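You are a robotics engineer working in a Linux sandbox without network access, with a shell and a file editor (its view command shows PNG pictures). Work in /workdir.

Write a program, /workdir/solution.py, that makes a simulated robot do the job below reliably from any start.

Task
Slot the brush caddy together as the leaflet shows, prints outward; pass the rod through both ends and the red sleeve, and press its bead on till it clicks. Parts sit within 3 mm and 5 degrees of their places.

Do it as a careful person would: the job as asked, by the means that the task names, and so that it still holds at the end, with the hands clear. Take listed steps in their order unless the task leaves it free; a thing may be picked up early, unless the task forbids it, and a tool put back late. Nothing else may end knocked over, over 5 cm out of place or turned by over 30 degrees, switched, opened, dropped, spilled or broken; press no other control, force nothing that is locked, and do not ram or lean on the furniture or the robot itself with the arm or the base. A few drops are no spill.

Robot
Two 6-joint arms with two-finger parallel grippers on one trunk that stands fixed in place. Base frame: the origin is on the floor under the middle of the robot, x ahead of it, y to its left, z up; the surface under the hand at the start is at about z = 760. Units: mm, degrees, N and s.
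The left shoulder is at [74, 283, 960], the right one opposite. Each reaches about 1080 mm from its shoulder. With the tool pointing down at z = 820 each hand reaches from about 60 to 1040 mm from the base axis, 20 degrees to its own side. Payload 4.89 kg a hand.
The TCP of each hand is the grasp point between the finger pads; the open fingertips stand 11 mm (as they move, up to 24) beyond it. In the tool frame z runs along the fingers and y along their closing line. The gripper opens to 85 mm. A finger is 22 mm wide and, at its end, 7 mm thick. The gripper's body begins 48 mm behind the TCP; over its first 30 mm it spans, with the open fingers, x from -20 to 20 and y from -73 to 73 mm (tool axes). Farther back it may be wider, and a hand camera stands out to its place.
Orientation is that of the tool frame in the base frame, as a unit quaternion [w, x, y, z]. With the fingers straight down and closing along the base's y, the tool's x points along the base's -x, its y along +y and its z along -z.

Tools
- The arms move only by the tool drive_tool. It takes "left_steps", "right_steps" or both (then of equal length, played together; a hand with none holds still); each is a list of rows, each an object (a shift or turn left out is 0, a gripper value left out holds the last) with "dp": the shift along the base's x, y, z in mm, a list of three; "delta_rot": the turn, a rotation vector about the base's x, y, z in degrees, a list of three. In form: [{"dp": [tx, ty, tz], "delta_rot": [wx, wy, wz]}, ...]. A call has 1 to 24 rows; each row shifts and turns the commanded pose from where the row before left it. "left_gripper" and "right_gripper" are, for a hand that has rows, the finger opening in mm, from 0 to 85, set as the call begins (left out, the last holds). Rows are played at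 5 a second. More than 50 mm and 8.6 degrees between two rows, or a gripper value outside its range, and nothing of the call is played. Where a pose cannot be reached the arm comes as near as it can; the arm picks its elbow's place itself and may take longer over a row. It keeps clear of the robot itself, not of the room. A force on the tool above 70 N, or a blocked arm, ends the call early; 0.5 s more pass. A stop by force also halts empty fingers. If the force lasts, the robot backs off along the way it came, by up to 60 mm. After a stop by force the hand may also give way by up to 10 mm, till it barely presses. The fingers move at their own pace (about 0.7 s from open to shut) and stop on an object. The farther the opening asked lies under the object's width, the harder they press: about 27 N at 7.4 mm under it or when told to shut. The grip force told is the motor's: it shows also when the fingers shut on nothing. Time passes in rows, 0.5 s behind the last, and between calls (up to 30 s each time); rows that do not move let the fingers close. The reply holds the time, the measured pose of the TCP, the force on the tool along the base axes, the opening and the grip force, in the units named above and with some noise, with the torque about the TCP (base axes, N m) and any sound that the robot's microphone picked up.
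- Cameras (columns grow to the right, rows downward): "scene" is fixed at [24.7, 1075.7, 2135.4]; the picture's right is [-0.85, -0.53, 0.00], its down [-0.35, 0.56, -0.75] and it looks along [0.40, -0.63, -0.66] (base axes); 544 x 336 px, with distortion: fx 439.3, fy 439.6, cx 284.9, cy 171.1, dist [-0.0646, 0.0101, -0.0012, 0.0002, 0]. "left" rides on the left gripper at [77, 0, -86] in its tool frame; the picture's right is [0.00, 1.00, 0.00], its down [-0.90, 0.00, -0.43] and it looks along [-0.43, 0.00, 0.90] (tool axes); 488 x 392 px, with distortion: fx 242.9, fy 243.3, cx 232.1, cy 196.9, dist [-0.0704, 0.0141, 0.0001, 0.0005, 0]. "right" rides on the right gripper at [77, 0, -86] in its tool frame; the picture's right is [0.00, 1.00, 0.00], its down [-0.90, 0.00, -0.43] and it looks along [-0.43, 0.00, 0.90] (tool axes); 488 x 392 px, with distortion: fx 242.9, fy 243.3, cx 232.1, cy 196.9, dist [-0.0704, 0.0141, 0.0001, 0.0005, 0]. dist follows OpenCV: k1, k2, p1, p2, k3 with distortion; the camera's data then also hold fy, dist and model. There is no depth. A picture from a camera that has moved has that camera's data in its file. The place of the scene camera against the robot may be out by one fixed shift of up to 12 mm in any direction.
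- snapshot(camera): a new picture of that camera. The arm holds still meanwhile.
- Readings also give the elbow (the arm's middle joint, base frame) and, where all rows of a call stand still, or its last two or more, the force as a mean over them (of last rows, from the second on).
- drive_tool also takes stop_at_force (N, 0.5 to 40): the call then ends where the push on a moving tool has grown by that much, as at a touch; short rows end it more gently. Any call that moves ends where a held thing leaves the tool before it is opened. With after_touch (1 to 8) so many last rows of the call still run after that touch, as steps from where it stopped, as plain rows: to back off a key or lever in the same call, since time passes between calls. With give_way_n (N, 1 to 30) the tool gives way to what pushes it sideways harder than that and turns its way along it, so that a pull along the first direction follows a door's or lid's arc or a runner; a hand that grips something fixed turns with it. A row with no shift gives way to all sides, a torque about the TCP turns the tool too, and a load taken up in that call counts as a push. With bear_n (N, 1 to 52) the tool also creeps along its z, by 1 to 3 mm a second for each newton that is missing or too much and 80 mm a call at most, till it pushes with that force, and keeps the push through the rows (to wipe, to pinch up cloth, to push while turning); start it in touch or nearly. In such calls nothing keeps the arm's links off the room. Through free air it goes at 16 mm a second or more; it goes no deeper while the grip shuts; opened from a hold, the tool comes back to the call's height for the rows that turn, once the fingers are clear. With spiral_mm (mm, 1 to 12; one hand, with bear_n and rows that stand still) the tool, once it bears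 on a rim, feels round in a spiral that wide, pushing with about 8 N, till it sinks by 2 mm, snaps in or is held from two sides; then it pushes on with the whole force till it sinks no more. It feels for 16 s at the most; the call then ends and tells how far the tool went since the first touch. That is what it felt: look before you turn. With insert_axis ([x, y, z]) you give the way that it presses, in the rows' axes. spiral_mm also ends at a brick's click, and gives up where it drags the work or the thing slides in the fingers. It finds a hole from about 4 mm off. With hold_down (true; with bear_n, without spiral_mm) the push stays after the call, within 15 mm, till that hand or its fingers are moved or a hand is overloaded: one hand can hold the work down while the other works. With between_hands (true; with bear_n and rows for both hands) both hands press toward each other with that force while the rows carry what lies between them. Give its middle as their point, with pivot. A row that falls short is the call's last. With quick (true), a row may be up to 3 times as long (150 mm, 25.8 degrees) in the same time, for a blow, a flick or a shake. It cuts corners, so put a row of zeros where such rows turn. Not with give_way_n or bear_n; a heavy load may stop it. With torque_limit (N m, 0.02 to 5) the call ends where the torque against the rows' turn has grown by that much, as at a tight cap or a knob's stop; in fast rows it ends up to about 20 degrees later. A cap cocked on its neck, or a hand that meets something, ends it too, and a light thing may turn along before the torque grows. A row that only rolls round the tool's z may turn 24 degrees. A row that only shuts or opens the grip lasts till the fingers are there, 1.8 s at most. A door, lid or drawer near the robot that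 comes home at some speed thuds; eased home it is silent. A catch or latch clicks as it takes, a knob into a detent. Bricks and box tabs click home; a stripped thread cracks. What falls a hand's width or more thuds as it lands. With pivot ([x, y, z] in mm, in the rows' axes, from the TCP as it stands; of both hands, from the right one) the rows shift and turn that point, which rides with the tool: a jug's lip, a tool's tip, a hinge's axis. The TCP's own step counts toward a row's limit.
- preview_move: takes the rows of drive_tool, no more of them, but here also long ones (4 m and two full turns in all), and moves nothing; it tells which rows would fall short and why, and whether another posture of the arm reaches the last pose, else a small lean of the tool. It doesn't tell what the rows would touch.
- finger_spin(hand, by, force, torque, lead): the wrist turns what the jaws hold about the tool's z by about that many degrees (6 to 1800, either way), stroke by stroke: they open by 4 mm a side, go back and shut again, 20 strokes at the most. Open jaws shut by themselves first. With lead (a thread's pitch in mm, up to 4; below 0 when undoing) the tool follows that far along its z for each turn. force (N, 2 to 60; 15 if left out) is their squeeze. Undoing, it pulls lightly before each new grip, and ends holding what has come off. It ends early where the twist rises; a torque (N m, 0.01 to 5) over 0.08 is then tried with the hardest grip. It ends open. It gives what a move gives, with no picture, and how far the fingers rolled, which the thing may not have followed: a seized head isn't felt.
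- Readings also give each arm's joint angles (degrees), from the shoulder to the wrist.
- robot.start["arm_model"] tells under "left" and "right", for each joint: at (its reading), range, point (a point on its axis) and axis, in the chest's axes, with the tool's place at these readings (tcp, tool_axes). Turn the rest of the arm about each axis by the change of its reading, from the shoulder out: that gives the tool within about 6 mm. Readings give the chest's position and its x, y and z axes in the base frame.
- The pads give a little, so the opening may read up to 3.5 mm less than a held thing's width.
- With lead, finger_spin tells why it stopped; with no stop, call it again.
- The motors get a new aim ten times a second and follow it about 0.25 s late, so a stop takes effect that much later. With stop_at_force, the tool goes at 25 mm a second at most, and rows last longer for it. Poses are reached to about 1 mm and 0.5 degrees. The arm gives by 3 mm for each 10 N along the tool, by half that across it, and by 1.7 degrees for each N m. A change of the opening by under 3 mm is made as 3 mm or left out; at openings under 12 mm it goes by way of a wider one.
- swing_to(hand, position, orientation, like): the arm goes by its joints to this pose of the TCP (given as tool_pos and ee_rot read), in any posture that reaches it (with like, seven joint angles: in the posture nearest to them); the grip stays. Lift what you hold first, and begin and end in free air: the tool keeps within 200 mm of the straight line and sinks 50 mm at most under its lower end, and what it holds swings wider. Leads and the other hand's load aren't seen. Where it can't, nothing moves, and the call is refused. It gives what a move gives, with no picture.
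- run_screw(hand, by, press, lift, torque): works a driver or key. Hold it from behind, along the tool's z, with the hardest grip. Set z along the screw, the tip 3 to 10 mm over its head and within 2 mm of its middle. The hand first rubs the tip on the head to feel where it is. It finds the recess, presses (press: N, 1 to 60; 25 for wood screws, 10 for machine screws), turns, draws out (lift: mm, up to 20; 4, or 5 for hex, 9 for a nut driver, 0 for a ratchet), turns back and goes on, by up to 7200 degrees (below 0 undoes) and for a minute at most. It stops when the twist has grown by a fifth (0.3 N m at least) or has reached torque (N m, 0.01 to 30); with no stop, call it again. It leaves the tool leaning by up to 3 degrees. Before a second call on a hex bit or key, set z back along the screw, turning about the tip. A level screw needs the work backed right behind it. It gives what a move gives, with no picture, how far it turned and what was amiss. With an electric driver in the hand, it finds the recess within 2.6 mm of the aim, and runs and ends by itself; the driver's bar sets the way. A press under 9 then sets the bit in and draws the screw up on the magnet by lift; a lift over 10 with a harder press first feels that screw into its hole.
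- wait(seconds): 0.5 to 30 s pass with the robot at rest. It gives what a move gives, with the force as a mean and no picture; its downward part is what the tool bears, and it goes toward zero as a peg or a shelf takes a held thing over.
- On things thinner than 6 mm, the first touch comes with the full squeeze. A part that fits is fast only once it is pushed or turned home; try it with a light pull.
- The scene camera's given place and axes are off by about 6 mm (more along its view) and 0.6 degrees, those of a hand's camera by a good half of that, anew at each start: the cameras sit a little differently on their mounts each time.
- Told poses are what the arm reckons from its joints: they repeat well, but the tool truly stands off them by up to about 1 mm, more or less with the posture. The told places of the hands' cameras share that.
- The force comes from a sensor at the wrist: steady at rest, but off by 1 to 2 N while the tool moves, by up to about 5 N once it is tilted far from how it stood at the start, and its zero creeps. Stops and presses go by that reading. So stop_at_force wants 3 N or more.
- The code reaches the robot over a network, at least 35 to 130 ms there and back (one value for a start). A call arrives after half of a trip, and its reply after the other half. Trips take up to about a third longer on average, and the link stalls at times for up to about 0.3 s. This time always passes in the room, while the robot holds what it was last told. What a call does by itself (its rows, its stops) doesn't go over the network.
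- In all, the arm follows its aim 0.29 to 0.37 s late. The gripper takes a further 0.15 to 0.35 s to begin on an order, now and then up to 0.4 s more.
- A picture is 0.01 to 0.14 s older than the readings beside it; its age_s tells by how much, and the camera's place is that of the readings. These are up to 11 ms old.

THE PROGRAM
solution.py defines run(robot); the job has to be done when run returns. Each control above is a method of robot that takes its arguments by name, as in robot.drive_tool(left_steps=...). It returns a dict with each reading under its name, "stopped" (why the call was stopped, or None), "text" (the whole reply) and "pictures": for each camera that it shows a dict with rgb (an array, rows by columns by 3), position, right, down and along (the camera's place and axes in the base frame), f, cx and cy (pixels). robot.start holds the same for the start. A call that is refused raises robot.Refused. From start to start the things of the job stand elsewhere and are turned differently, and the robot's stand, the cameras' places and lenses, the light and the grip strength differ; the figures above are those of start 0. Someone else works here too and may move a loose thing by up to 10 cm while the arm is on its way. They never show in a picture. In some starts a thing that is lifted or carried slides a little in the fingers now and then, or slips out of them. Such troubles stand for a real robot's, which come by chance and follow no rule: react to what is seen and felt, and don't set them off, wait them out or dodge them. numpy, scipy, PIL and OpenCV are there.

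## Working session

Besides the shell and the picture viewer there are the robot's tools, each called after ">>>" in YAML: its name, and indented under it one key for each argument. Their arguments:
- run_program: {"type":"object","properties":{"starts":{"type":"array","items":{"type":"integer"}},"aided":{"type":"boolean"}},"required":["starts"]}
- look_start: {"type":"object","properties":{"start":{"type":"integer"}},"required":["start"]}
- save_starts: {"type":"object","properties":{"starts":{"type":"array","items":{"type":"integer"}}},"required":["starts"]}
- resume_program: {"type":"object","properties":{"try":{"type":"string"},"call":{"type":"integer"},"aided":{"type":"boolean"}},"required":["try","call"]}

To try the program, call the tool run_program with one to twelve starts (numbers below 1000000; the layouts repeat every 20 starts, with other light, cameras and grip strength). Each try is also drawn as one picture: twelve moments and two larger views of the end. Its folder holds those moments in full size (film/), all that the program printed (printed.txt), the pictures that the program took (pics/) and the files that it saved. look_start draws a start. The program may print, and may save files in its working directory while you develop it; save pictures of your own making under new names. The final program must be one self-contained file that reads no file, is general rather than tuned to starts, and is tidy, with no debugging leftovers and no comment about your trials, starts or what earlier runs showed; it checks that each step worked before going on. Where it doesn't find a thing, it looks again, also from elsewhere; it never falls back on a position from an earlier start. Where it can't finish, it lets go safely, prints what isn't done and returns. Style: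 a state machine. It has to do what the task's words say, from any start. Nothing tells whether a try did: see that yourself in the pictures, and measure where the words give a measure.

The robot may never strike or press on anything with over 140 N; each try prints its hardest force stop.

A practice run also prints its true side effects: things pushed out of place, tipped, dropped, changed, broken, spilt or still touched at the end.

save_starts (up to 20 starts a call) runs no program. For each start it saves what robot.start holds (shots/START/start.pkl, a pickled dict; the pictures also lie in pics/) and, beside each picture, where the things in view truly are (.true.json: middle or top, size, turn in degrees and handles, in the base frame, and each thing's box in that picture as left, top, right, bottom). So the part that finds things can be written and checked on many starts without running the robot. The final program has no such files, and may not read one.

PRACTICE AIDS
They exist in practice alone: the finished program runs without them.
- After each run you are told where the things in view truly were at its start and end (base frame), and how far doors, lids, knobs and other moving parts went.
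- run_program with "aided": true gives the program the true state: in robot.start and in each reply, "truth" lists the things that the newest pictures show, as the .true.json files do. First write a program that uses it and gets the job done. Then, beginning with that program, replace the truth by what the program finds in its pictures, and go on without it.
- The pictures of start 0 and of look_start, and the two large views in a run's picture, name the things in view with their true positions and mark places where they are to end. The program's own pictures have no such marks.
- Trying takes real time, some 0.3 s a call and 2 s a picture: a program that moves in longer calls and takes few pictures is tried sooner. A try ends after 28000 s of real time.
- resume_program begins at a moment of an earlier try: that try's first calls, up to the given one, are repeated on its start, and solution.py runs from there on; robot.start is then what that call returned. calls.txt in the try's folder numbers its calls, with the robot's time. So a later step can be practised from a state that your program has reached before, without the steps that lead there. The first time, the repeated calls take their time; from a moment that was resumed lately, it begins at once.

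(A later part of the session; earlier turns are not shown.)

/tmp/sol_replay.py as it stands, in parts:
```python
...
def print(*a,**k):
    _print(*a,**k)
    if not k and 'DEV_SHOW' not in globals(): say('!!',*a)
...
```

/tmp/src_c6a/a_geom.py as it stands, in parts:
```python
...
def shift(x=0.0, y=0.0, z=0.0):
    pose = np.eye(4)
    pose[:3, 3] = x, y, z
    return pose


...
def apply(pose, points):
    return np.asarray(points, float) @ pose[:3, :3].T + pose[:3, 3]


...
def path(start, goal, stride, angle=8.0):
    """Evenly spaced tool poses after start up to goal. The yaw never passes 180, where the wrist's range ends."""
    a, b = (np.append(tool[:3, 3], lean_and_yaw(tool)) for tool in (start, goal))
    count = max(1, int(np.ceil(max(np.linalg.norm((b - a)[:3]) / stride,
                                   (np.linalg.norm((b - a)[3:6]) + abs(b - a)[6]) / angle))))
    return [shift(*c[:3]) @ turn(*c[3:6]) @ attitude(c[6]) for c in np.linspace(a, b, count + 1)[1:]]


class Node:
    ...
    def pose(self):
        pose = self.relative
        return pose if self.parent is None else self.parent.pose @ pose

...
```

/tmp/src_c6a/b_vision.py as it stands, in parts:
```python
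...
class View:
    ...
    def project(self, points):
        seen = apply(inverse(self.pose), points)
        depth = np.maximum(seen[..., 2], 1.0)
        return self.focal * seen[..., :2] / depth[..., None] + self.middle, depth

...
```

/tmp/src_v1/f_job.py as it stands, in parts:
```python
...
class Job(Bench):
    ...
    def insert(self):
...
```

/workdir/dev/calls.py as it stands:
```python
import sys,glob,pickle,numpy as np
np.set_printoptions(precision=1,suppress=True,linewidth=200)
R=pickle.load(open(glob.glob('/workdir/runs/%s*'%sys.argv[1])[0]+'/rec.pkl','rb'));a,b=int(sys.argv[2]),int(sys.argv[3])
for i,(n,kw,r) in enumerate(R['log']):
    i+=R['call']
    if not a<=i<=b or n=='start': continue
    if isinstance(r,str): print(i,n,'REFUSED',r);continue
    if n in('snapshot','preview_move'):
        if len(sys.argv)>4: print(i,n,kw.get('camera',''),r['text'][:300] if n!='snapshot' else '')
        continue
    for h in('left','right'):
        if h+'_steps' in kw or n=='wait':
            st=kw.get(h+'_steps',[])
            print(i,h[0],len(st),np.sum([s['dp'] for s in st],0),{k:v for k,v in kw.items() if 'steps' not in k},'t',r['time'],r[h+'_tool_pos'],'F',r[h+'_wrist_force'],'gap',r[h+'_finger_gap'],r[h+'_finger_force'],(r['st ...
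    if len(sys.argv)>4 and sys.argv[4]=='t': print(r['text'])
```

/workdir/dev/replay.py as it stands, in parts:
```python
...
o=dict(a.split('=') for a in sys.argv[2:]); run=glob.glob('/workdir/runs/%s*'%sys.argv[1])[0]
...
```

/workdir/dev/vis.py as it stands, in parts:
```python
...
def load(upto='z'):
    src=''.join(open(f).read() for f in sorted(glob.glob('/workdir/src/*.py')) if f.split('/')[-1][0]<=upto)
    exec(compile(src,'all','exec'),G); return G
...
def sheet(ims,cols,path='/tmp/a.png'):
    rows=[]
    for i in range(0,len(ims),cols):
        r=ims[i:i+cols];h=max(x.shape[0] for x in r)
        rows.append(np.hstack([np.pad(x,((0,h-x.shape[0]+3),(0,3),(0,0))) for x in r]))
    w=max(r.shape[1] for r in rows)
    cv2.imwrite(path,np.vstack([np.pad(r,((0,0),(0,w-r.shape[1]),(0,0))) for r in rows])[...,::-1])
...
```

```bash
cd /workdir && grep -B12 -A14 "Setback in CHECK_PLATE" runs/023_start31/log.txt | cut -c1-200; echo ......; grep -B12 -A40 "Setback in CHECK_ROD" runs/023_start31/log.txt | cut -c1-200
```

```text
   feel #318 left [ -0.   -0.  -87.1] 10N left 0.2 F[-1.   2.7 -0.7]
   L #322 short d[-0.2 -1.   0.1] r[0.2 0.1 0.5] 0.85  (M74 0.81/235 0.92/172 | M75 0.81/235 0.92/172)
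   L #325 short d[-0.4  0.3 -0.1] r[ 0.   0.1 -0.4] 0.87  (M76 0.86/236 0.91/155 | M77 0.86/236 0.90/157)
[insert_plate] right short divider #326 t=575 cpu=122
   feel #328 left [ -0.  -0. -61.] 7N left -0.5 F[-1.1  2.2 -0.8]
[check_plate] right short divider #330 t=586 cpu=122
   L #334 short d[-1.5  3.2  0.1] r[ 1.2 -0.2 -5.5] 0.87  (M78 0.85/123 0.95/36 | M79 0.90/123 0.88/37)
[press_plate] right short divider #334 t=588 cpu=124
   feel #338 left [ -0.  -0. -15.] 10N left -0.3 F[-0.6  2.2 -0.8]
   feel #339 left [ -0.   -0.  -23.8] 10N left 7.8 F[-0.2  2.9  0.3]
[check_plate] right short divider #340 t=598 cpu=124
   L #344 short d[-0.8  2.8  0.1] r[ 1.2 -0.1 -4.9] 0.88  (M80 0.87/115 0.94/36 | M81 0.91/124 0.90/37)
!! Setback in CHECK_PLATE (right short divider): it does not sit right
[pick] right short divider #344 t=600 cpu=126
   L #350 short d[-2.2  1.   0.3] r[-0.4  0.2 -0.4] 0.90  (M82 0.90/123 | M83 0.93/136)
   feel #352 left [  0.   1. -50.] 6N left -0.2 F[-1.   2.1  0. ]
[line_up_plate] right short divider #355 t=619 cpu=127
   feel #358 left [ -0.   -0.  -14.6] 10N left -0.1 F[-0.4  2.7 -1.1]
   L #362 short d[ 3.4 -4.1  0.1] r[ 0.1 -0.4  5.4] 0.84  (M84 0.82/231 0.62/169 | M85 0.81/226 0.91/159)
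   L #365 short d[-0.4  0.1  0. ] r[ 0.  -0.  -0.1] 0.87  (M86 0.87/227 0.88/156 | M87 0.87/227 0.88/156)
[insert_plate] right short divider #366 t=633 cpu=131
   feel #368 left [ -0.  -0. -61.] 7N left -0.4 F[-0.8  2.1 -0.6]
[check_plate] right short divider #370 t=644 cpu=131
   L #374 short d[-1.   3.2 -0.3] r[ 0.6  0.1 -5.9] 0.86  (M88 0.83/137 0.94/36 | M89 0.88/135 0.88/39)
[press_plate] right short divider #374 t=646 cpu=133
   feel #378 left [ -0.  -0. -15.] 10N left -0.1 F[-0.3  2.4 -0.7]
   feel #379 left [ -0.  -0. -24.] 10N left 7.7 F[-0.6  3.  -0.1]
......
   L #421 sleeve d[-0.1  1.  -0. ] r[-0.5  0.1  0. ] 0.85  (M100 0.00/0 0.88/130 | M101 0.00/0 0.88/131)
   L #424 rod d[ 0.1 -0.3  0.2] r[ 0.  0. -0.] 0.75  (M102 0.76/322 0.42/6 | M103 0.76/322 0.42/6)
   L #427 rod d[-0.   0.1  0.1] r[ 0.1 -0.  -0. ] 0.70  (M104 0.71/322 0.00/0 | M105 0.71/322 0.00/0)
   feel #429 right [ 0.1 30.   0. ] 4N left 0.1 F[ 1.4 -0.4  0.5]
   feel #430 right [ 0.3 70.   0. ] 6N left -0.1 F[ 1.3 -0.2 -0.6]
[push_rod] rod #432 t=745 cpu=147
   L #437 rod d[ 0.8  0.9 -0.9] r[ 2.3 -0.8 -0. ] 0.85  (M106 0.10/29 0.85/281 | M107 0.68/19 0.87/270)
   L #437 sleeve d[-0.   0.1 -0. ] r[ 0.5 -0.1 -0. ] 0.81  (M108 0.90/148 0.73/144 | M109 0.91/147 0.74/145)
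   feel #441 right [ -0.  -0. -45.] 10N left -0.1 F[ 0.9 -0.1  1.3]
   feel #443 right [ 0.4 99.8 -0. ] 4N left 0.4 F[ 0.6 -2.7  0.9]
[check_rod] rod #446 t=776 cpu=150
   L #454 rod d[ 2.6  0.9 -0.8] r[ 2.2 -2.6 -0. ] 0.80  (M110 0.67/48 0.69/84 | M111 0.62/20 0.88/91)
!! Setback in CHECK_ROD (rod): the rod is not in its place
[push_rod] rod #454 t=788 cpu=153
   L #458 rod d[-0.6  0.7  0.7] r[ 0.3  0.4 -0. ] 0.86  (M112 0.74/22 0.93/75 | M113 0.74/22 0.95/75)
   feel #462 right [ -0.  -0. -45.] 10N left 0.5 F[0.4 0.  1.1]
   feel #463 right [ 0.   5.5 -0. ] 4N left 0.2 F[ 0.8 -0.2  0.6]
[check_rod] rod #464 t=806 cpu=156
   L #471 rod d[-0.  -1.  -1.6] r[ 1.2 -0.8  0. ] 0.79  (M114 0.51/48 0.84/88 | M115 0.67/47 0.89/89)
   L #471 sleeve d[1.2 0.9 1.2] r[ 0.2 -0.2 -0. ] 0.93  (M116 0.91/290 0.95/290 | M117 0.91/290 0.95/290)
[pick] bead #471 t=814 cpu=160
   L #477 bead d[-0.2  0.5  0.9] r[ 0.7  0.9 -0. ] 0.89  (M118 0.89/109 | M119 0.92/110)
   feel #479 left [ -0.   0. -50.] 6N left -0.2 F[-0.6  0.4  0.3]
[offer_bead] bead #482 t=836 cpu=161
   M120 #488 rod d[ 0.7  0.4 -0.6] r[-0.2  0.3  0. ] 0.49/30 0.77/73 | floor 0.77/894
   L #489 bead d[ 0.  -1.2 -0.9] r[-1.6 -0.   0. ] 0.85  (M121 0.88/85 0.84/36 | M122 0.89/87 0.85/37)
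   L #492 bead d[ 0.  -0.1  0.1] r[-0.3  0.   0. ] 0.82  (M123 0.85/88 0.86/22 | M124 0.84/87 0.87/22)
   feel #497 right [ -0.  -0. -45.] 10N left -0.1 F[0.9 0.1 1.1]
   feel #498 right [0. 8. 0.] 4N left 0.2 F[ 0.4 -0.6  0.5]
[press_bead] bead #498 t=861 cpu=167
   feel #500 left [ -0. -12.  -0.] 3N left 5.7 F[ 0.   0.8 -0.3]
!! Setback in PRESS_BEAD (bead): it does not go onto the tip
[offer_bead] bead #501 t=866 cpu=167
   feel #504 left [ -0.  -0. -30.] 10N left -0.3 F[-0.2  0.7 -0.1]
   M125 #509 rod d[-0.1  0.2 -0.8] r[0. 0. 0.] 0.79/44 0.81/71 | floor 0.72/895
   L #510 bead d[ 0.  -0.1 -0.2] r[-1.4 -0.   0. ] 0.86  (M126 0.91/87 0.81/38 | M127 0.93/87 0.78/33)
   L #513 bead d[-0.  -0.1 -0. ] r[-0.1  0.1  0. ] 0.83  (M128 0.88/84 0.83/22 | M129 0.85/87 0.84/21)
   feel #518 right [ -0.  -0. -45.] 10N left 0.2 F[0.5 0.  0.8]
   feel #519 right [0.  7.7 0. ] 4N left 0.9 F[ 0.1 -0.2  0.6]
[press_bead] bead #519 t=895 cpu=173
   feel #520 left [ -0. -12.  -0.] 3N left 0.2 F[-0.3  0.9 -0.4]
   #532 heard: snap
[centre_handle] bead #534 t=912 cpu=173
   feel #535 left [0.  2.2 0. ] 4N left -0.2 F[-0.8  0.3 -0.5]
[inspect] bead #537 t=918 cpu=173
   M130 #551 end d[0.4 0.5 0.4] r[ 0.2  0.2 -0.3] 0.82/452 0.85/263 0.68/461 0.80/140
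      end d[ 0.2  0.4 -0.2] r[-0.3  0.1  0.2] 0.54/405 0.89/219 0.59/130 0.84/456
      side d[ 0.2 -0.1 -0.2] r[ 0.2 -0.1 -0.2] 0.74/74 0.88/94 0.88/141 0.80/141
      side d[-0.3  0.3  0.2] r[0.1 0.  0. ] 0.83/669 0.87/294 0.80/329 0.90/327
      short d[-0.2 -0.2 -0.1] r[-0.2  0.3 -0.1] 0.88/97 0.85/60 0.77/11 0.91/31
      short d[ 0.4 -0.2 -0.1] r[-0.4  0.1 -0.1] 0.90/91 0.89/62 0.85/66 0.90/66
      short d[ 0.8 -0.1  0. ] r[-0.5  0.2 -0.2] 0.82/89 0.90/57 0.83/33 0.95/10
      sleeve d[ 0.4 -0.4 -0.1] r[-0.1  0.2  0. ] 0.88/309 0.91/246 0.80/153 0.90/154
```

```bash
cd /workdir && grep -A14 "#374 t=646" runs/023_start31/log.txt | cut -c1-200; echo ....26; grep "F bead" runs/023*/log.txt | cut -c1-200; grep -A24 -m1 "find_hole" runs/023_start26/log.txt | cut -c1-200; echo ....33; grep -B12 -A10 "Setback" runs/023_start33/log.txt | cut -c1-200; echo ...38; grep -A14 "inspect" runs/023_start38/log.txt | cut -c1-200
```

```text
[press_plate] right short divider #374 t=646 cpu=133
   feel #378 left [ -0.  -0. -15.] 10N left -0.1 F[-0.3  2.4 -0.7]
   feel #379 left [ -0.  -0. -24.] 10N left 7.7 F[-0.6  3.  -0.1]
[check_plate] right short divider #380 t=656 cpu=133
   L #384 short d[-1.   1.5 -0.2] r[ 0.6  0.  -2.6] 0.86  (M90 0.85/118 0.93/36 | M91 0.88/117 0.90/37)
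[pick] sleeve #384 t=658 cpu=135
   feel #389 left [  -0.   -0. -105.] 10N left 0.2 F[ 0.5  0.9 -0.7]
   L #391 sleeve d[ 0.   0.8 -0.9] r[ 0.2 -0.   0. ] 0.70  (M92 0.71/495 | M93 0.71/495)
   feel #393 left [ -0.   0. -50.] 6N left -0.5 F[ 0.4  1.4 -0.6]
[hold_sleeve] sleeve #396 t=686 cpu=137
   feel #399 left [-0.  -0.  -9.4] 10N left -0.4 F[ 0.5  1.  -1.2]
   L #403 sleeve d[ 0.3 -0.4 -0.3] r[0.1 0.  0. ] 0.74  (M94 0.68/377 0.84/258 | M95 0.68/383 0.83/258)
   feel #405 left [ -0.  -0. -36.] 4N left 0.2 F[ 0.4  1.7 -0.7]
   L #407 sleeve d[ 0.1 -0.7  0. ] r[ 0.3  0.1 -0. ] 0.82  (M96 0.76/146 0.87/233 | M97 0.76/146 0.87/233)
[pick] rod #408 t=708 cpu=142
....26
runs/023_start23/log.txt:   F bead 0.77 [-54.9 201.8  12.6] y [-0.75  0.02  0.66] z [-0.01 -1.    0.02]
runs/023_start24/log.txt:   F bead 0.76 [-54.8 201.4  12.9] y [0.91 0.04 0.41] z [-0.02 -0.99  0.14]
runs/023_start26/log.txt:   F bead 0.71 [-54.4 201.7  12.2] y [-0.96 -0.04 -0.29] z [-0.01 -0.99  0.17]
runs/023_start26/log.txt:   F bead 0.72 [-54.7 201.4  12.9] y [-0.95 -0.08 -0.31] z [ 0.04 -0.99  0.13]
runs/023_start26/log.txt:   F bead 0.74 [-54.8 200.7  13.3] y [-0.49 -0.03  0.87] z [ 0.   -1.   -0.03]
runs/023_start31/log.txt:   F bead 0.70 0.71 [-55.3 201.5  12.3] y [-0.83  0.   -0.56] z [-0.01 -1.    0.02]
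runs/023_start33/log.txt:   F bead 0.74 [-54.9 201.5  13.1] y [-0.37 -0.04 -0.93] z [-0.03 -1.    0.05]
runs/023_start35/log.txt:   F bead 0.83 [-55.  201.6  13. ] y [ 0.5  -0.08 -0.86] z [-0.01 -1.    0.09]
runs/023_start38/log.txt:   F bead 0.70 0.69 [-54.9 201.8  12.1] y [-0.44  0.   -0.9 ] z [-0.03 -1.    0.01]
[find_hole] bead #405 t=676 cpu=145
   L #416 bead d[ 0.5 -0.  -1.4] r[ 5.  -8.  -0.1] 0.55  (M116 0.62/123 0.35/106 0.57/104 | M117 0.61/121 0.35/105 0.63/104 | ..16.. | M131 0.65/115 0.29/102 0.66/98)
!! Setback in FIND_HOLE (bead): the bead is not to be seen where it should be
[search] bead #416 t=694 cpu=161
   F bead 0.72 [-54.7 201.4  12.9] y [-0.95 -0.08 -0.31] z [ 0.04 -0.99  0.13]
[pick] bead #469 t=781 cpu=170
   L #475 bead d[-0.   0.   0.2] r[ 0.   0.4 -0. ] 0.83  (M132 0.86/115 | M133 0.86/108)
   feel #477 left [  0.   0. -50.] 6N left -0.1 F[-0.3 -0.4  0.3]
!! Setback in PICK (bead): the bead has not come between the fingers
[search] bead #481 t=806 cpu=171
   F bead 0.74 [-54.8 200.7  13.3] y [-0.49 -0.03  0.87] z [ 0.   -1.   -0.03]
[pick] bead #534 t=877 cpu=179
   L #540 bead d[-0.1  0.2  0.2] r[ 0.1  0.3 -0. ] 0.84  (M134 0.87/110 | M135 0.87/106)
   feel #542 left [  0.   0. -50.] 6N left 0.0 F[0.  0.6 0.7]
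[offer_bead] bead #545 t=899 cpu=180
   M136 #551 rod d[ 0.6 -0.   0.1] r[0.1 0.3 0. ] 0.64/49 0.81/73 | floor 0.77/903
   L #552 bead d[ 0.2 -0.7 -1. ] r[ 0.5 -0.1  0. ] 0.81  (M137 0.83/87 0.85/40 | M138 0.84/87 0.84/38)
   L #555 bead d[0.2 0.3 0.2] r[ 0.7 -0.  -0. ] 0.85  (M139 0.87/84 0.87/32 | M140 0.89/83 0.86/35)
   feel #560 right [ -0.  -0. -45.] 10N left -0.2 F[ 0.5 -0.9  0.6]
   feel #561 right [-0.   6.7 -0. ] 4N left 0.4 F[ 0.2 -1.2 -0.4]
[press_bead] bead #561 t=921 cpu=185
   feel #562 left [  0. -12.   0.] 3N left -0.3 F[0.1 0.3 0.2]
   #573 heard: snap
[centre_handle] bead #575 t=936 cpu=185
   feel #576 left [-0.   1.5 -0. ] 4N left -0.3 F[ 0.3 -0.1  0.6]
....33
[insert_plate] near side #203 t=306 cpu=64
   feel #205 right [ -0.  -0. -71.] 7N left 1.2 F[0.5 0.8 1.1]
[check_plate] near side #207 t=317 cpu=64
   L #211 side d[-0.   0.6 -0.3] r[ 0.2 -0.2 -0.1] 0.92  (M32 0.94/592 0.90/616 | M33 0.94/592 0.90/616)
[pick] far side #211 t=319 cpu=65
   L #218 side d[ 1.4  1.2 -0.4] r[-0.2  0.1 -0.6] 0.92  (M34 0.92/596 | M35 0.93/594)
   feel #220 right [  0.3   0.  -50. ] 6N left 0.0 F[ 0.3  0.5 -0.1]
[line_up_plate] far side #223 t=340 cpu=67
   feel #227 right [ -0.   -0.  -72.8] 10N left -0.3 F[ 0.3  0.7 -1.1]
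   L #231 side d[-0.2 -6.8 -0.5] r[-0.5  0.   0.9] 0.93  (M36 0.97/344 0.59/676 | M37 0.97/343 0.91/657)
[insert_plate] far side #232 t=358 cpu=71
   feel #234 right [ -0.  -0. -71.] 7N left 7.8 F[0.5 0.5 0. ]
!! Setback in INSERT_PLATE (far side): it does not go in
[line_up_plate] far side #235 t=369 cpu=71
   L #239 side d[-0.1 -8.9 -0.2] r[ 0.3 -0.  -0.1] 0.93  (M38 0.72/340 0.36/674 | M39 0.97/355 0.92/651)
   L #242 side d[0.  0.1 0.1] r[-0.2  0.   0.1] 0.94  (M40 0.96/355 0.93/668 | M41 0.96/355 0.93/669)
[insert_plate] far side #243 t=375 cpu=74
   feel #245 right [ -0.  -0. -71.] 7N left 1.1 F[-0.7 -0.3  3.3]
[check_plate] far side #247 t=386 cpu=74
   L #251 side d[ 0.4 -0.1 -0. ] r[-0.4 -0.1  0.1] 0.93  (M42 0.93/561 0.93/408 | M43 0.93/561 0.93/409)
[pick] left short divider #251 t=387 cpu=75
   L #257 short d[-0.8  0.4 -0.1] r[ 0.3 -0.   0. ] 0.90  (M44 0.91/296 | M45 0.91/296)
   feel #259 left [ -0.4  -0.  -50. ] 6N left 0.1 F[-1.1 -1.2  1.2]
...38
[inspect] bead #448 t=776 cpu=149
   M123 #462 end d[0.2 0.5 0.1] r[-0.1  0.1 -0.3] 0.83/455 0.89/264 0.72/451 0.85/129
      end d[ 0.1  0.5 -0.7] r[-0.7  0.1  0.3] 0.68/396 0.93/219 0.56/129 0.85/446
      side d[-0.1 -0.  -0.1] r[ 0.3 -0.2 -0.2] 0.80/72 0.94/103 0.88/143 0.89/145
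      side d[-0.2  0.3  0.1] r[ 0.3  0.  -0.1] 0.81/716 0.88/295 0.79/328 0.91/333
      short d[ 0.7 -0.2 -0. ] r[-0.3  0.1 -0.2] 0.90/91 0.94/63 0.89/68 0.97/65
      short d[ 0.9 -0.   0.1] r[-0.5  0.1 -0.3] 0.88/98 0.91/60 0.80/10 0.96/33
      short d[ 0.5 -0.   0.3] r[-0.5 -0.  -0.1] 0.81/87 0.92/56 0.86/33 0.97/10
      sleeve d[ 0.4 -0.3  0.4] r[-0.   0.4  0. ] 0.87/291 0.93/241 0.81/151 0.92/150
      rod d[2.4 1.4 1.2] r[-0.1  0.9  0. ] 0.84/34 0.86/58 0.00/0 0.95/89
      bead d[0.  0.2 0.1] r[0.2 0.  0. ] 0.67/64 0.00/0 0.87/87 0.00/0
      long d[ 0.5 -0.3  1.1] r[-1.3  0.3  0.2] 0.79/302 0.76/62 0.63/107 0.87/107 | floor 0.87/1919
!! The rod seems to be out of its place (3.0 mm).
[leave] bead #462 t=797 cpu=151
!! Not done: rod
```

```bash
cd /workdir && python dev/calls.py 023_start26 476 481; OMP_NUM_THREADS=1 python dev/replay.py 023_start31 from=330 show=2 sc=3 crop=0 cols=2 | cut -c1-200; cat dev/vis.py | head -50
```

```text
476 l 1 [ 0.2 -0.2 -0.1] {} t 796.7 [515.1, 127.1, 895.0] F [0.2, -0.4, -0.1] gap 42.5 0.0 
477 l 10 [  0.   0. -50.] {'stop_at_force': 6} t 799.4 [515.3, 126.9, 844.9] F [-0.3, -0.4, 0.3] gap 42.5 0.0 
478 l 1 [0. 0. 0.] {'left_gripper': 0} t 801.3 [514.9, 126.9, 844.9] F [-2.8, -0.2, 0.7] gap 28.9 30.2 
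479 l 1 [0. 0. 0.] {} t 802.2 [514.9, 126.9, 844.9] F [-2.4, -0.2, 0.0] gap 28.9 30.4 
480 l 1 [0. 0. 0.] {'left_gripper': 42} t 803.4 [514.8, 126.8, 844.9] F [0.0, -0.1, 0.1] gap 42.5 0.0 
481 l 7 [ 0.  0. 50.] {} t 805.5 [515.0, 126.9, 895.0] F [0.4, -0.1, -0.1] gap 42.5 0.1 
[check_plate] right short divider #330 t=0 cpu=2
   L #334 short d[-1.5  3.2  0.1] r[ 1.2 -0.2 -5.5] 0.87  (M1 0.85/123 0.95/36 | M2 0.90/123 0.88/37)
END #334 t=588 cpu=3
import sys,pickle,numpy as np,cv2,glob
G={}
def load(upto='z'):
    src=''.join(open(f).read() for f in sorted(glob.glob('/workdir/src/*.py')) if f.split('/')[-1][0]<=upto)
    exec(compile(src,'all','exec'),G); return G
def overlay(view,found,sc=3,crop=None,gain=1.0):
    im=cv2.resize(np.clip(view.rgb*gain,0,255).astype(np.uint8),None,fx=sc,fy=sc,interpolation=cv2.INTER_CUBIC)
    allp=[]
    for c in found:
        if c.view is not view: continue
        px=view.project(G['apply'](c.body.pose,c.points))[0]; m,t,_,_=c.residuals(1.5); allp.append(px)
        for p,tt,w in zip(px,t,c.weights):
            col=(0,255,0) if tt>.5 else (255,0,255)
            if w<.3: col=(0,160,255)
            cv2.circle(im,tuple(np.round(((p+.5)*sc-.5)).astype(int)),1 if sc>=3 else 0,col,-1)
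    if crop and allp:
        a=np.vstack(allp);lo=np.maximum(a.min(0)-crop,0)*sc;hi=(a.max(0)+crop)*sc
        im=im[int(lo[1]):int(hi[1]),int(lo[0]):int(hi[0])]
    return np.ascontiguousarray(im[::-1,::-1])
def sheet(ims,cols,path='/tmp/a.png'):
    rows=[]
    for i in range(0,len(ims),cols):
        r=ims[i:i+cols];h=max(x.shape[0] for x in r)
        rows.append(np.hstack([np.pad(x,((0,h-x.shape[0]+3),(0,3),(0,0))) for x in r]))
    w=max(r.shape[1] for r in rows)
    cv2.imwrite(path,np.vstack([np.pad(r,((0,0),(0,w-r.shape[1]),(0,0))) for r in rows])[...,::-1])
def rectv(v,T,ur,vr,sc,outl=(),gain=1.2):
    U,W=np.meshgrid(np.arange(ur[0],ur[1],1/sc),np.arange(vr[1],vr[0],-1/sc))
    im=np.clip(v.sample(v.project(G['apply'](T,np.stack([U,W,0*U],-1)))[0],interpolation=cv2.INTER_CUBIC)*gain,0,255).astype(np.uint8)
    for o in outl:
        o=np.array(o,float)
        for a,b in zip(o,np.roll(o,-1,0)):
            for t in np.linspace(0,1,max(2,int(np.linalg.norm(b-a)*.7))):
                p=a+(b-a)*t;cv2.circle(im,(int(round((p[0]-ur[0])*sc)),int(round((vr[1]-p[1])*sc))),1,(0,255,0),-1)
    return im
def face(v,b,sc=5,gain=1.2,ur=None,vr=None):
    e=G['apply'](G['inverse'](b.pose),v.pose[:3,3]);s=b.shape
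    return rectv(v,b.pose@G['shift'](0,0,np.sign(e[2])*s.half),ur or (s.low[0]-6,s.high[0]+6),vr or (s.low[1]-6,s.high[1]+6),sc,s.outlines,gain)
```

View /tmp/a.png

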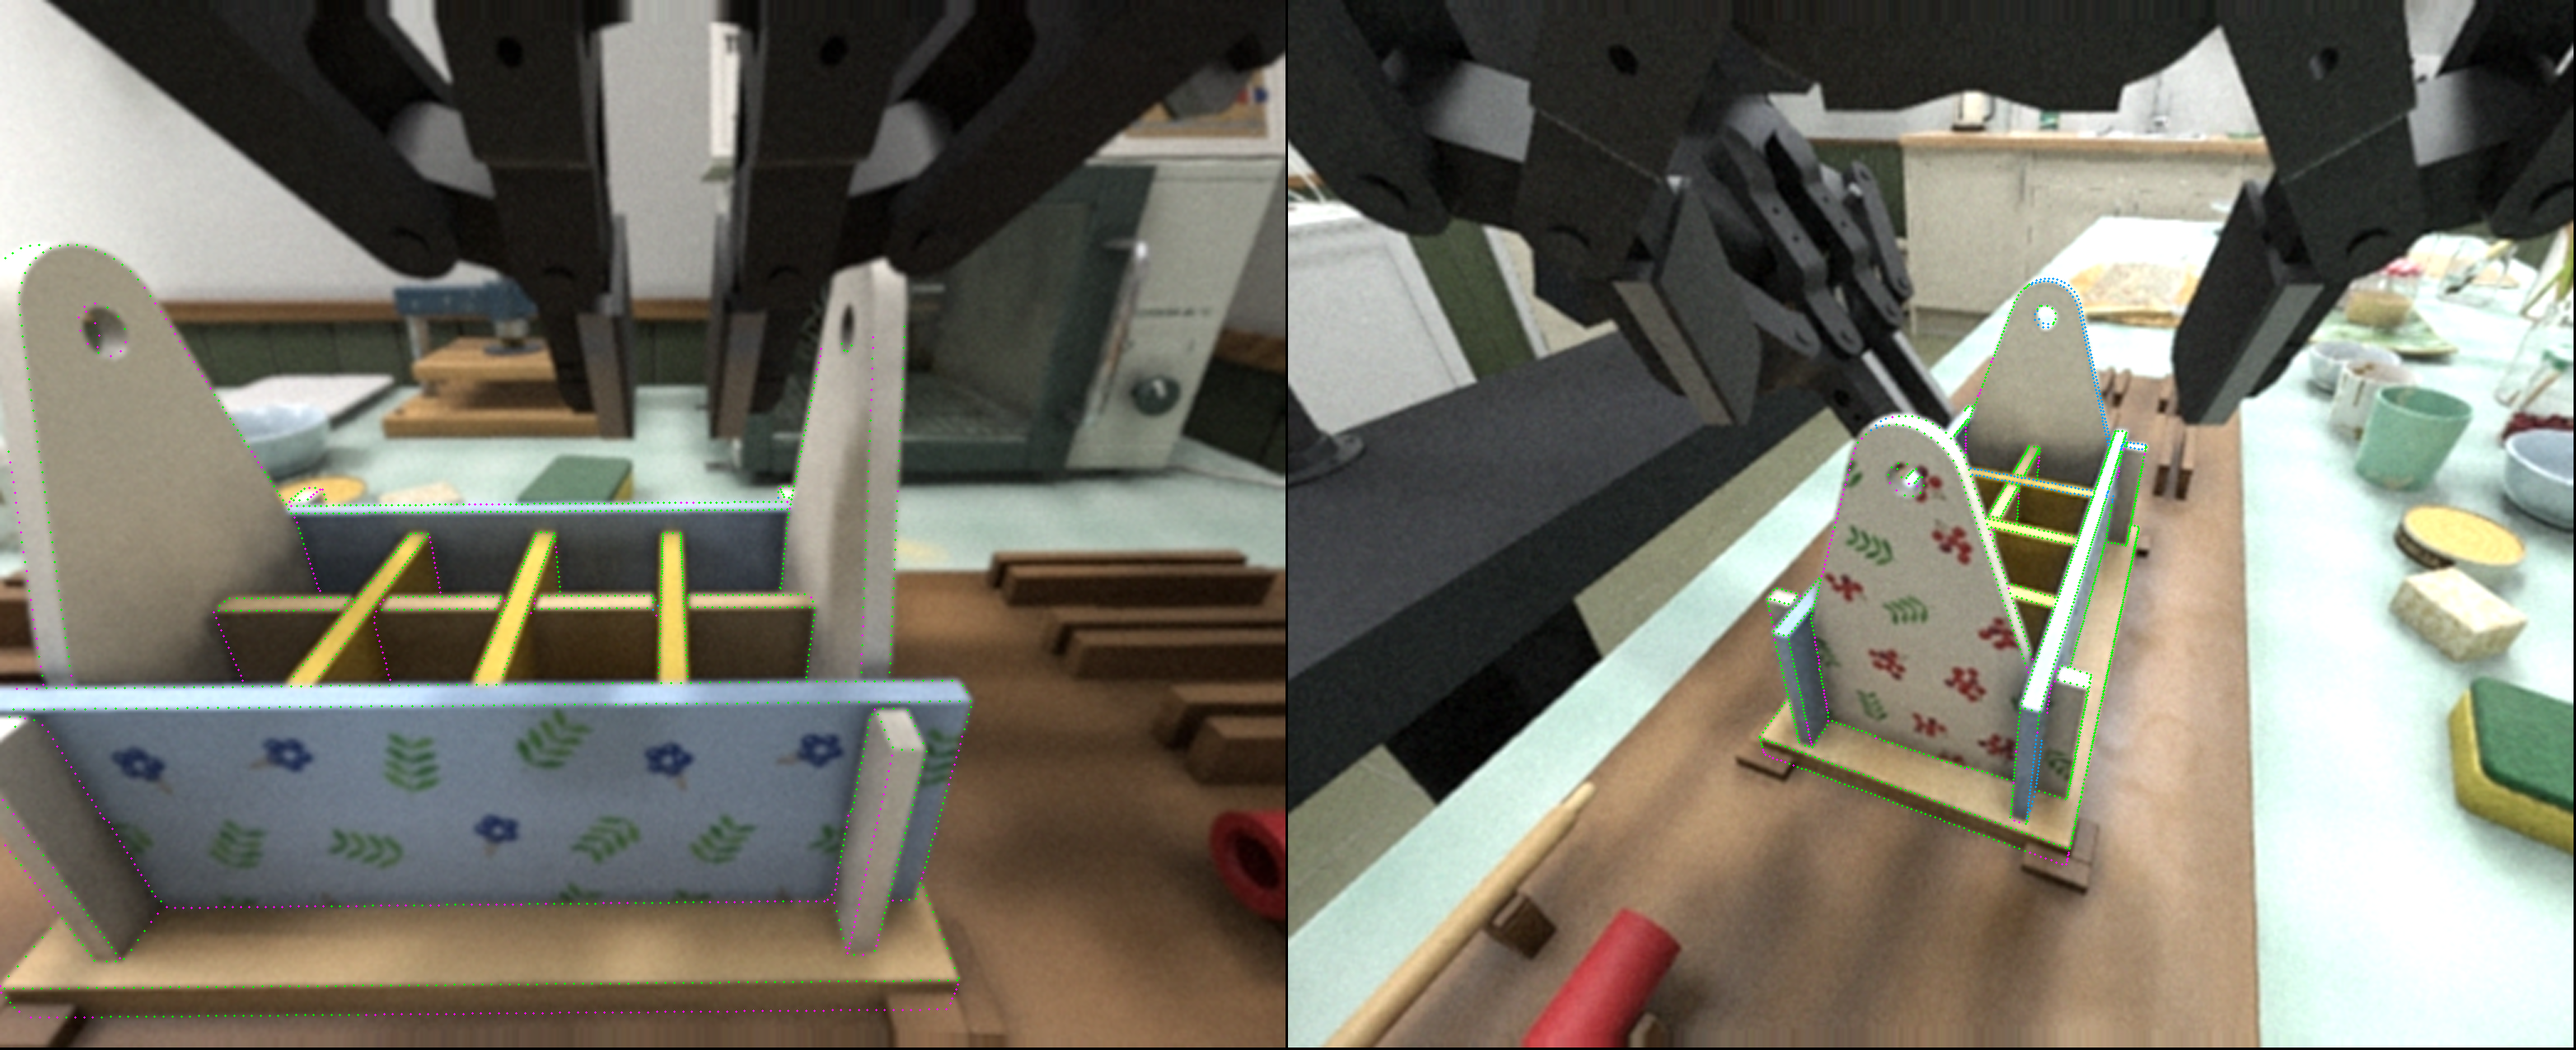

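```bash
cd /workdir && cat > /tmp/post.py <<'E'
import sys; sys.path.insert(0,'/workdir/dev'); import vis,cv2
views,found,job=last
ims=[]
for v in views:
    T=job.caddy.pose@shift(-55,202,-12)
    sc=10
    c=v.project(apply(T,[0,0,12]))[0]; x0,y0=int(c[0]-36),int(c[1]-30)
    im=cv2.resize(np.clip(v.rgb[y0:y0+60,x0:x0+72]*1.8,0,255).astype(np.uint8),None,fx=sc,fy=sc,interpolation=cv2.INTER_CUBIC)
    for x in(-15,15):
        for y in(-6,6):
            for z in (0,14,20):
                p=(v.project(apply(T,[x,y,z]))[0]-[x0,y0]+.5)*sc-.5
                cv2.circle(im,tuple(np.round(p).astype(int)),2,(0,255,0),-1)
    ims.append(np.ascontiguousarray(im[::-1,::-1]))
vis.sheet(ims,3)
E
OMP_NUM_THREADS=1 python dev/replay.py 021 from=634 stop=1 post=/tmp/post.py | cut -c1-200
python - <<'E'
import pickle,glob,numpy as np
for f in sorted(glob.glob('/workdir/runs/02[3]*/rec.pkl')+glob.glob('/workdir/runs/01[3-7]*/rec.pkl')):
    R=pickle.load(open(f,'rb'));o=[]
    for i,(n,kw,r) in enumerate(R['log']):
        if n=='drive_tool' and kw.get('left_gripper')==0 and isinstance(r,dict) and 17<r['left_finger_gap']<40 and 840<r['left_tool_pos'][2]<850: o.append((r['left_tool_pos'][2],r['left_finger_gap']))
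    print(f[14:26],o)
E
```

```text
[find_hole] bead #634 t=0 cpu=2
   L #645 bead d[0.5 0.1 0.3] r[ 3.1 -7.5  0. ] 0.79  (M1 0.73/106 0.89/123 0.74/78)
END #645 t=1000 cpu=3
013_start0/r [(842.8, 30.0)]
013_start10/ [(845.8, 22.0)]
013_start13/ [(845.4, 22.1)]
013_start17/ []
013_start2/r [(842.5, 30.0)]
013_start3/r [(846.1, 21.9)]
013_start4/r [(845.7, 22.1)]
013_start5/r [(845.7, 22.1)]
013_start6/r [(845.5, 21.9)]
013_start7/r [(845.8, 22.0)]
013_start8/r [(845.4, 22.0)]
013_start9/r [(845.8, 21.8)]
014_start1/r []
014_start12/ []
014_start16/ []
014_start3/r [(846.3, 21.9)]
014_start5/r []
014_start8/r [(846.4, 22.0)]
015_start0/r []
015_start17/ []
016_start0/r [(846.1, 22.1)]
016_start17/ [(846.0, 22.0)]
017_start1/r [(845.8, 22.1)]
017_start19/ []
017_start2/r []
017_start9/r []
023_start23/ [(846.8, 22.0)]
023_start24/ [(845.3, 22.1)]
023_start26/ [(844.9, 28.9), (846.5, 22.1)]
023_start31/ [(845.5, 22.1)]
023_start33/ [(845.9, 22.0)]
023_start35/ [(846.6, 22.1)]
023_start38/ [(846.2, 22.0)]
```

View /tmp/a.png

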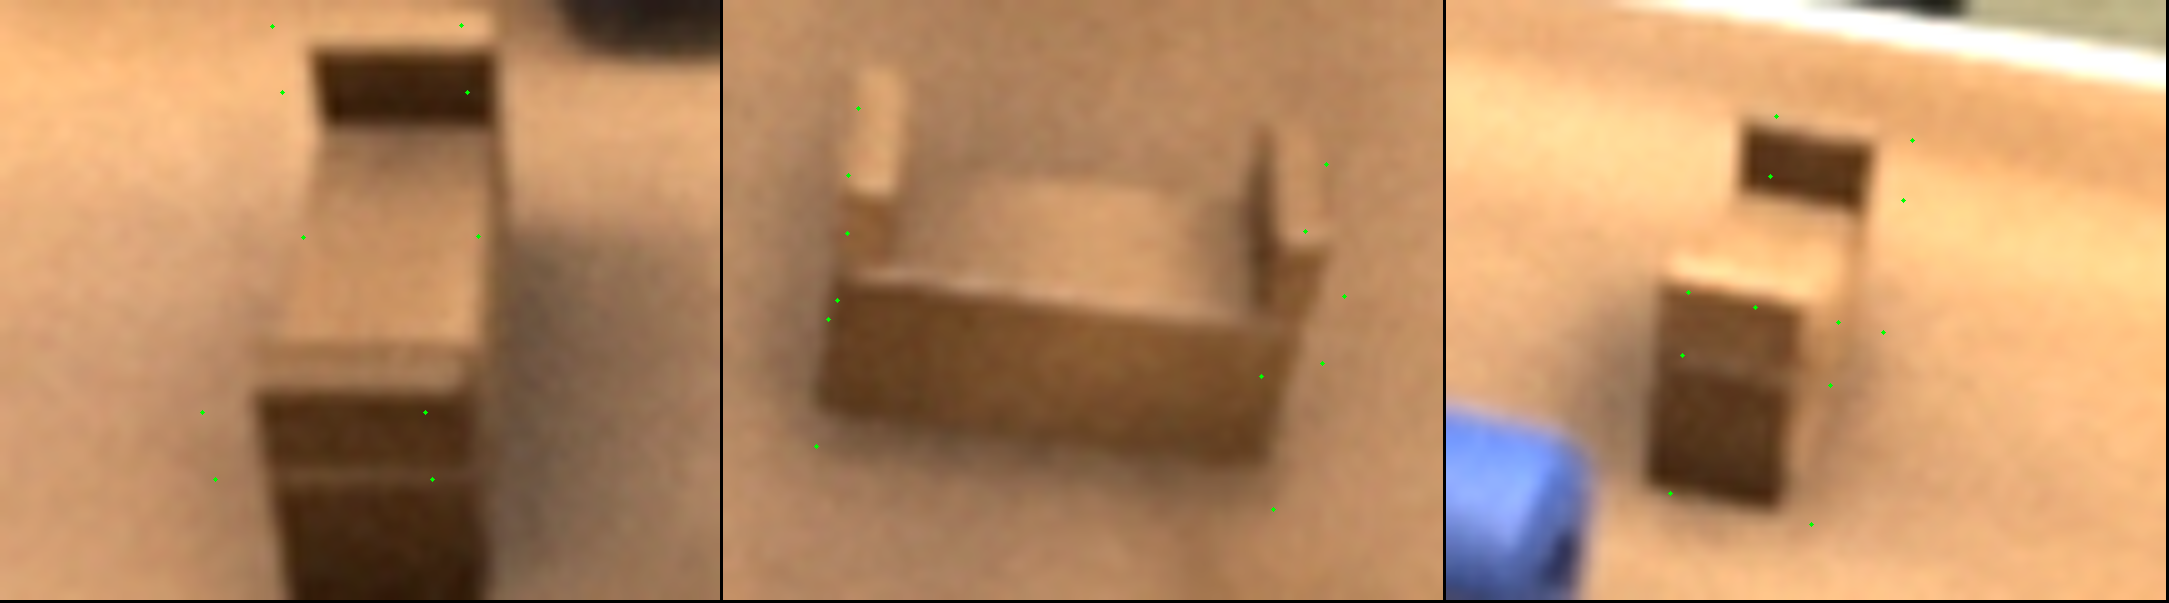

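```bash
cd /workdir && cat > /tmp/pre.py <<'E'
import tracemalloc,time as _t2
tracemalloc.start()
def _w(cls,n):
    f=getattr(cls,n)
    def g(*a,**k):
        tracemalloc.reset_peak(); t=_t2.process_time(); r=f(*a,**k); c,p=tracemalloc.get_traced_memory()
        S=_S.setdefault(n,[0,0,0]); S[0]=max(S[0],c/1e6); S[1]=max(S[1],p/1e6); S[2]+=_t2.process_time()-t; return r
    setattr(cls,n,g)
_S={}
for n in('__init__','evidence','score','test'): _w(Finder,n)
E
echo "print(_S)" > /tmp/post.py; OMP_NUM_THREADS=1 python dev/replay.py 023_start35 stop=2 pre=/tmp/pre.py post=/tmp/post.py | tail -1; OMP_NUM_THREADS=1 python -c "
import sys,resource; sys.path.insert(0,'dev'); import vis; print(resource.getrusage(0).ru_maxrss/1024); vis.load('z'); print(resource.getrusage(0).ru_maxrss/1024)"
```

```text
{'__init__': [280.835315, 304.987759, 3.9191878289999993], 'evidence': [294.565098, 341.911822, 1.8103703099999997], 'score': [323.812722, 446.251423, 11.629375425999957], 'test': [294.591518, 341.025986, 23.464568742999997]}
42.9140625
320.203125
```

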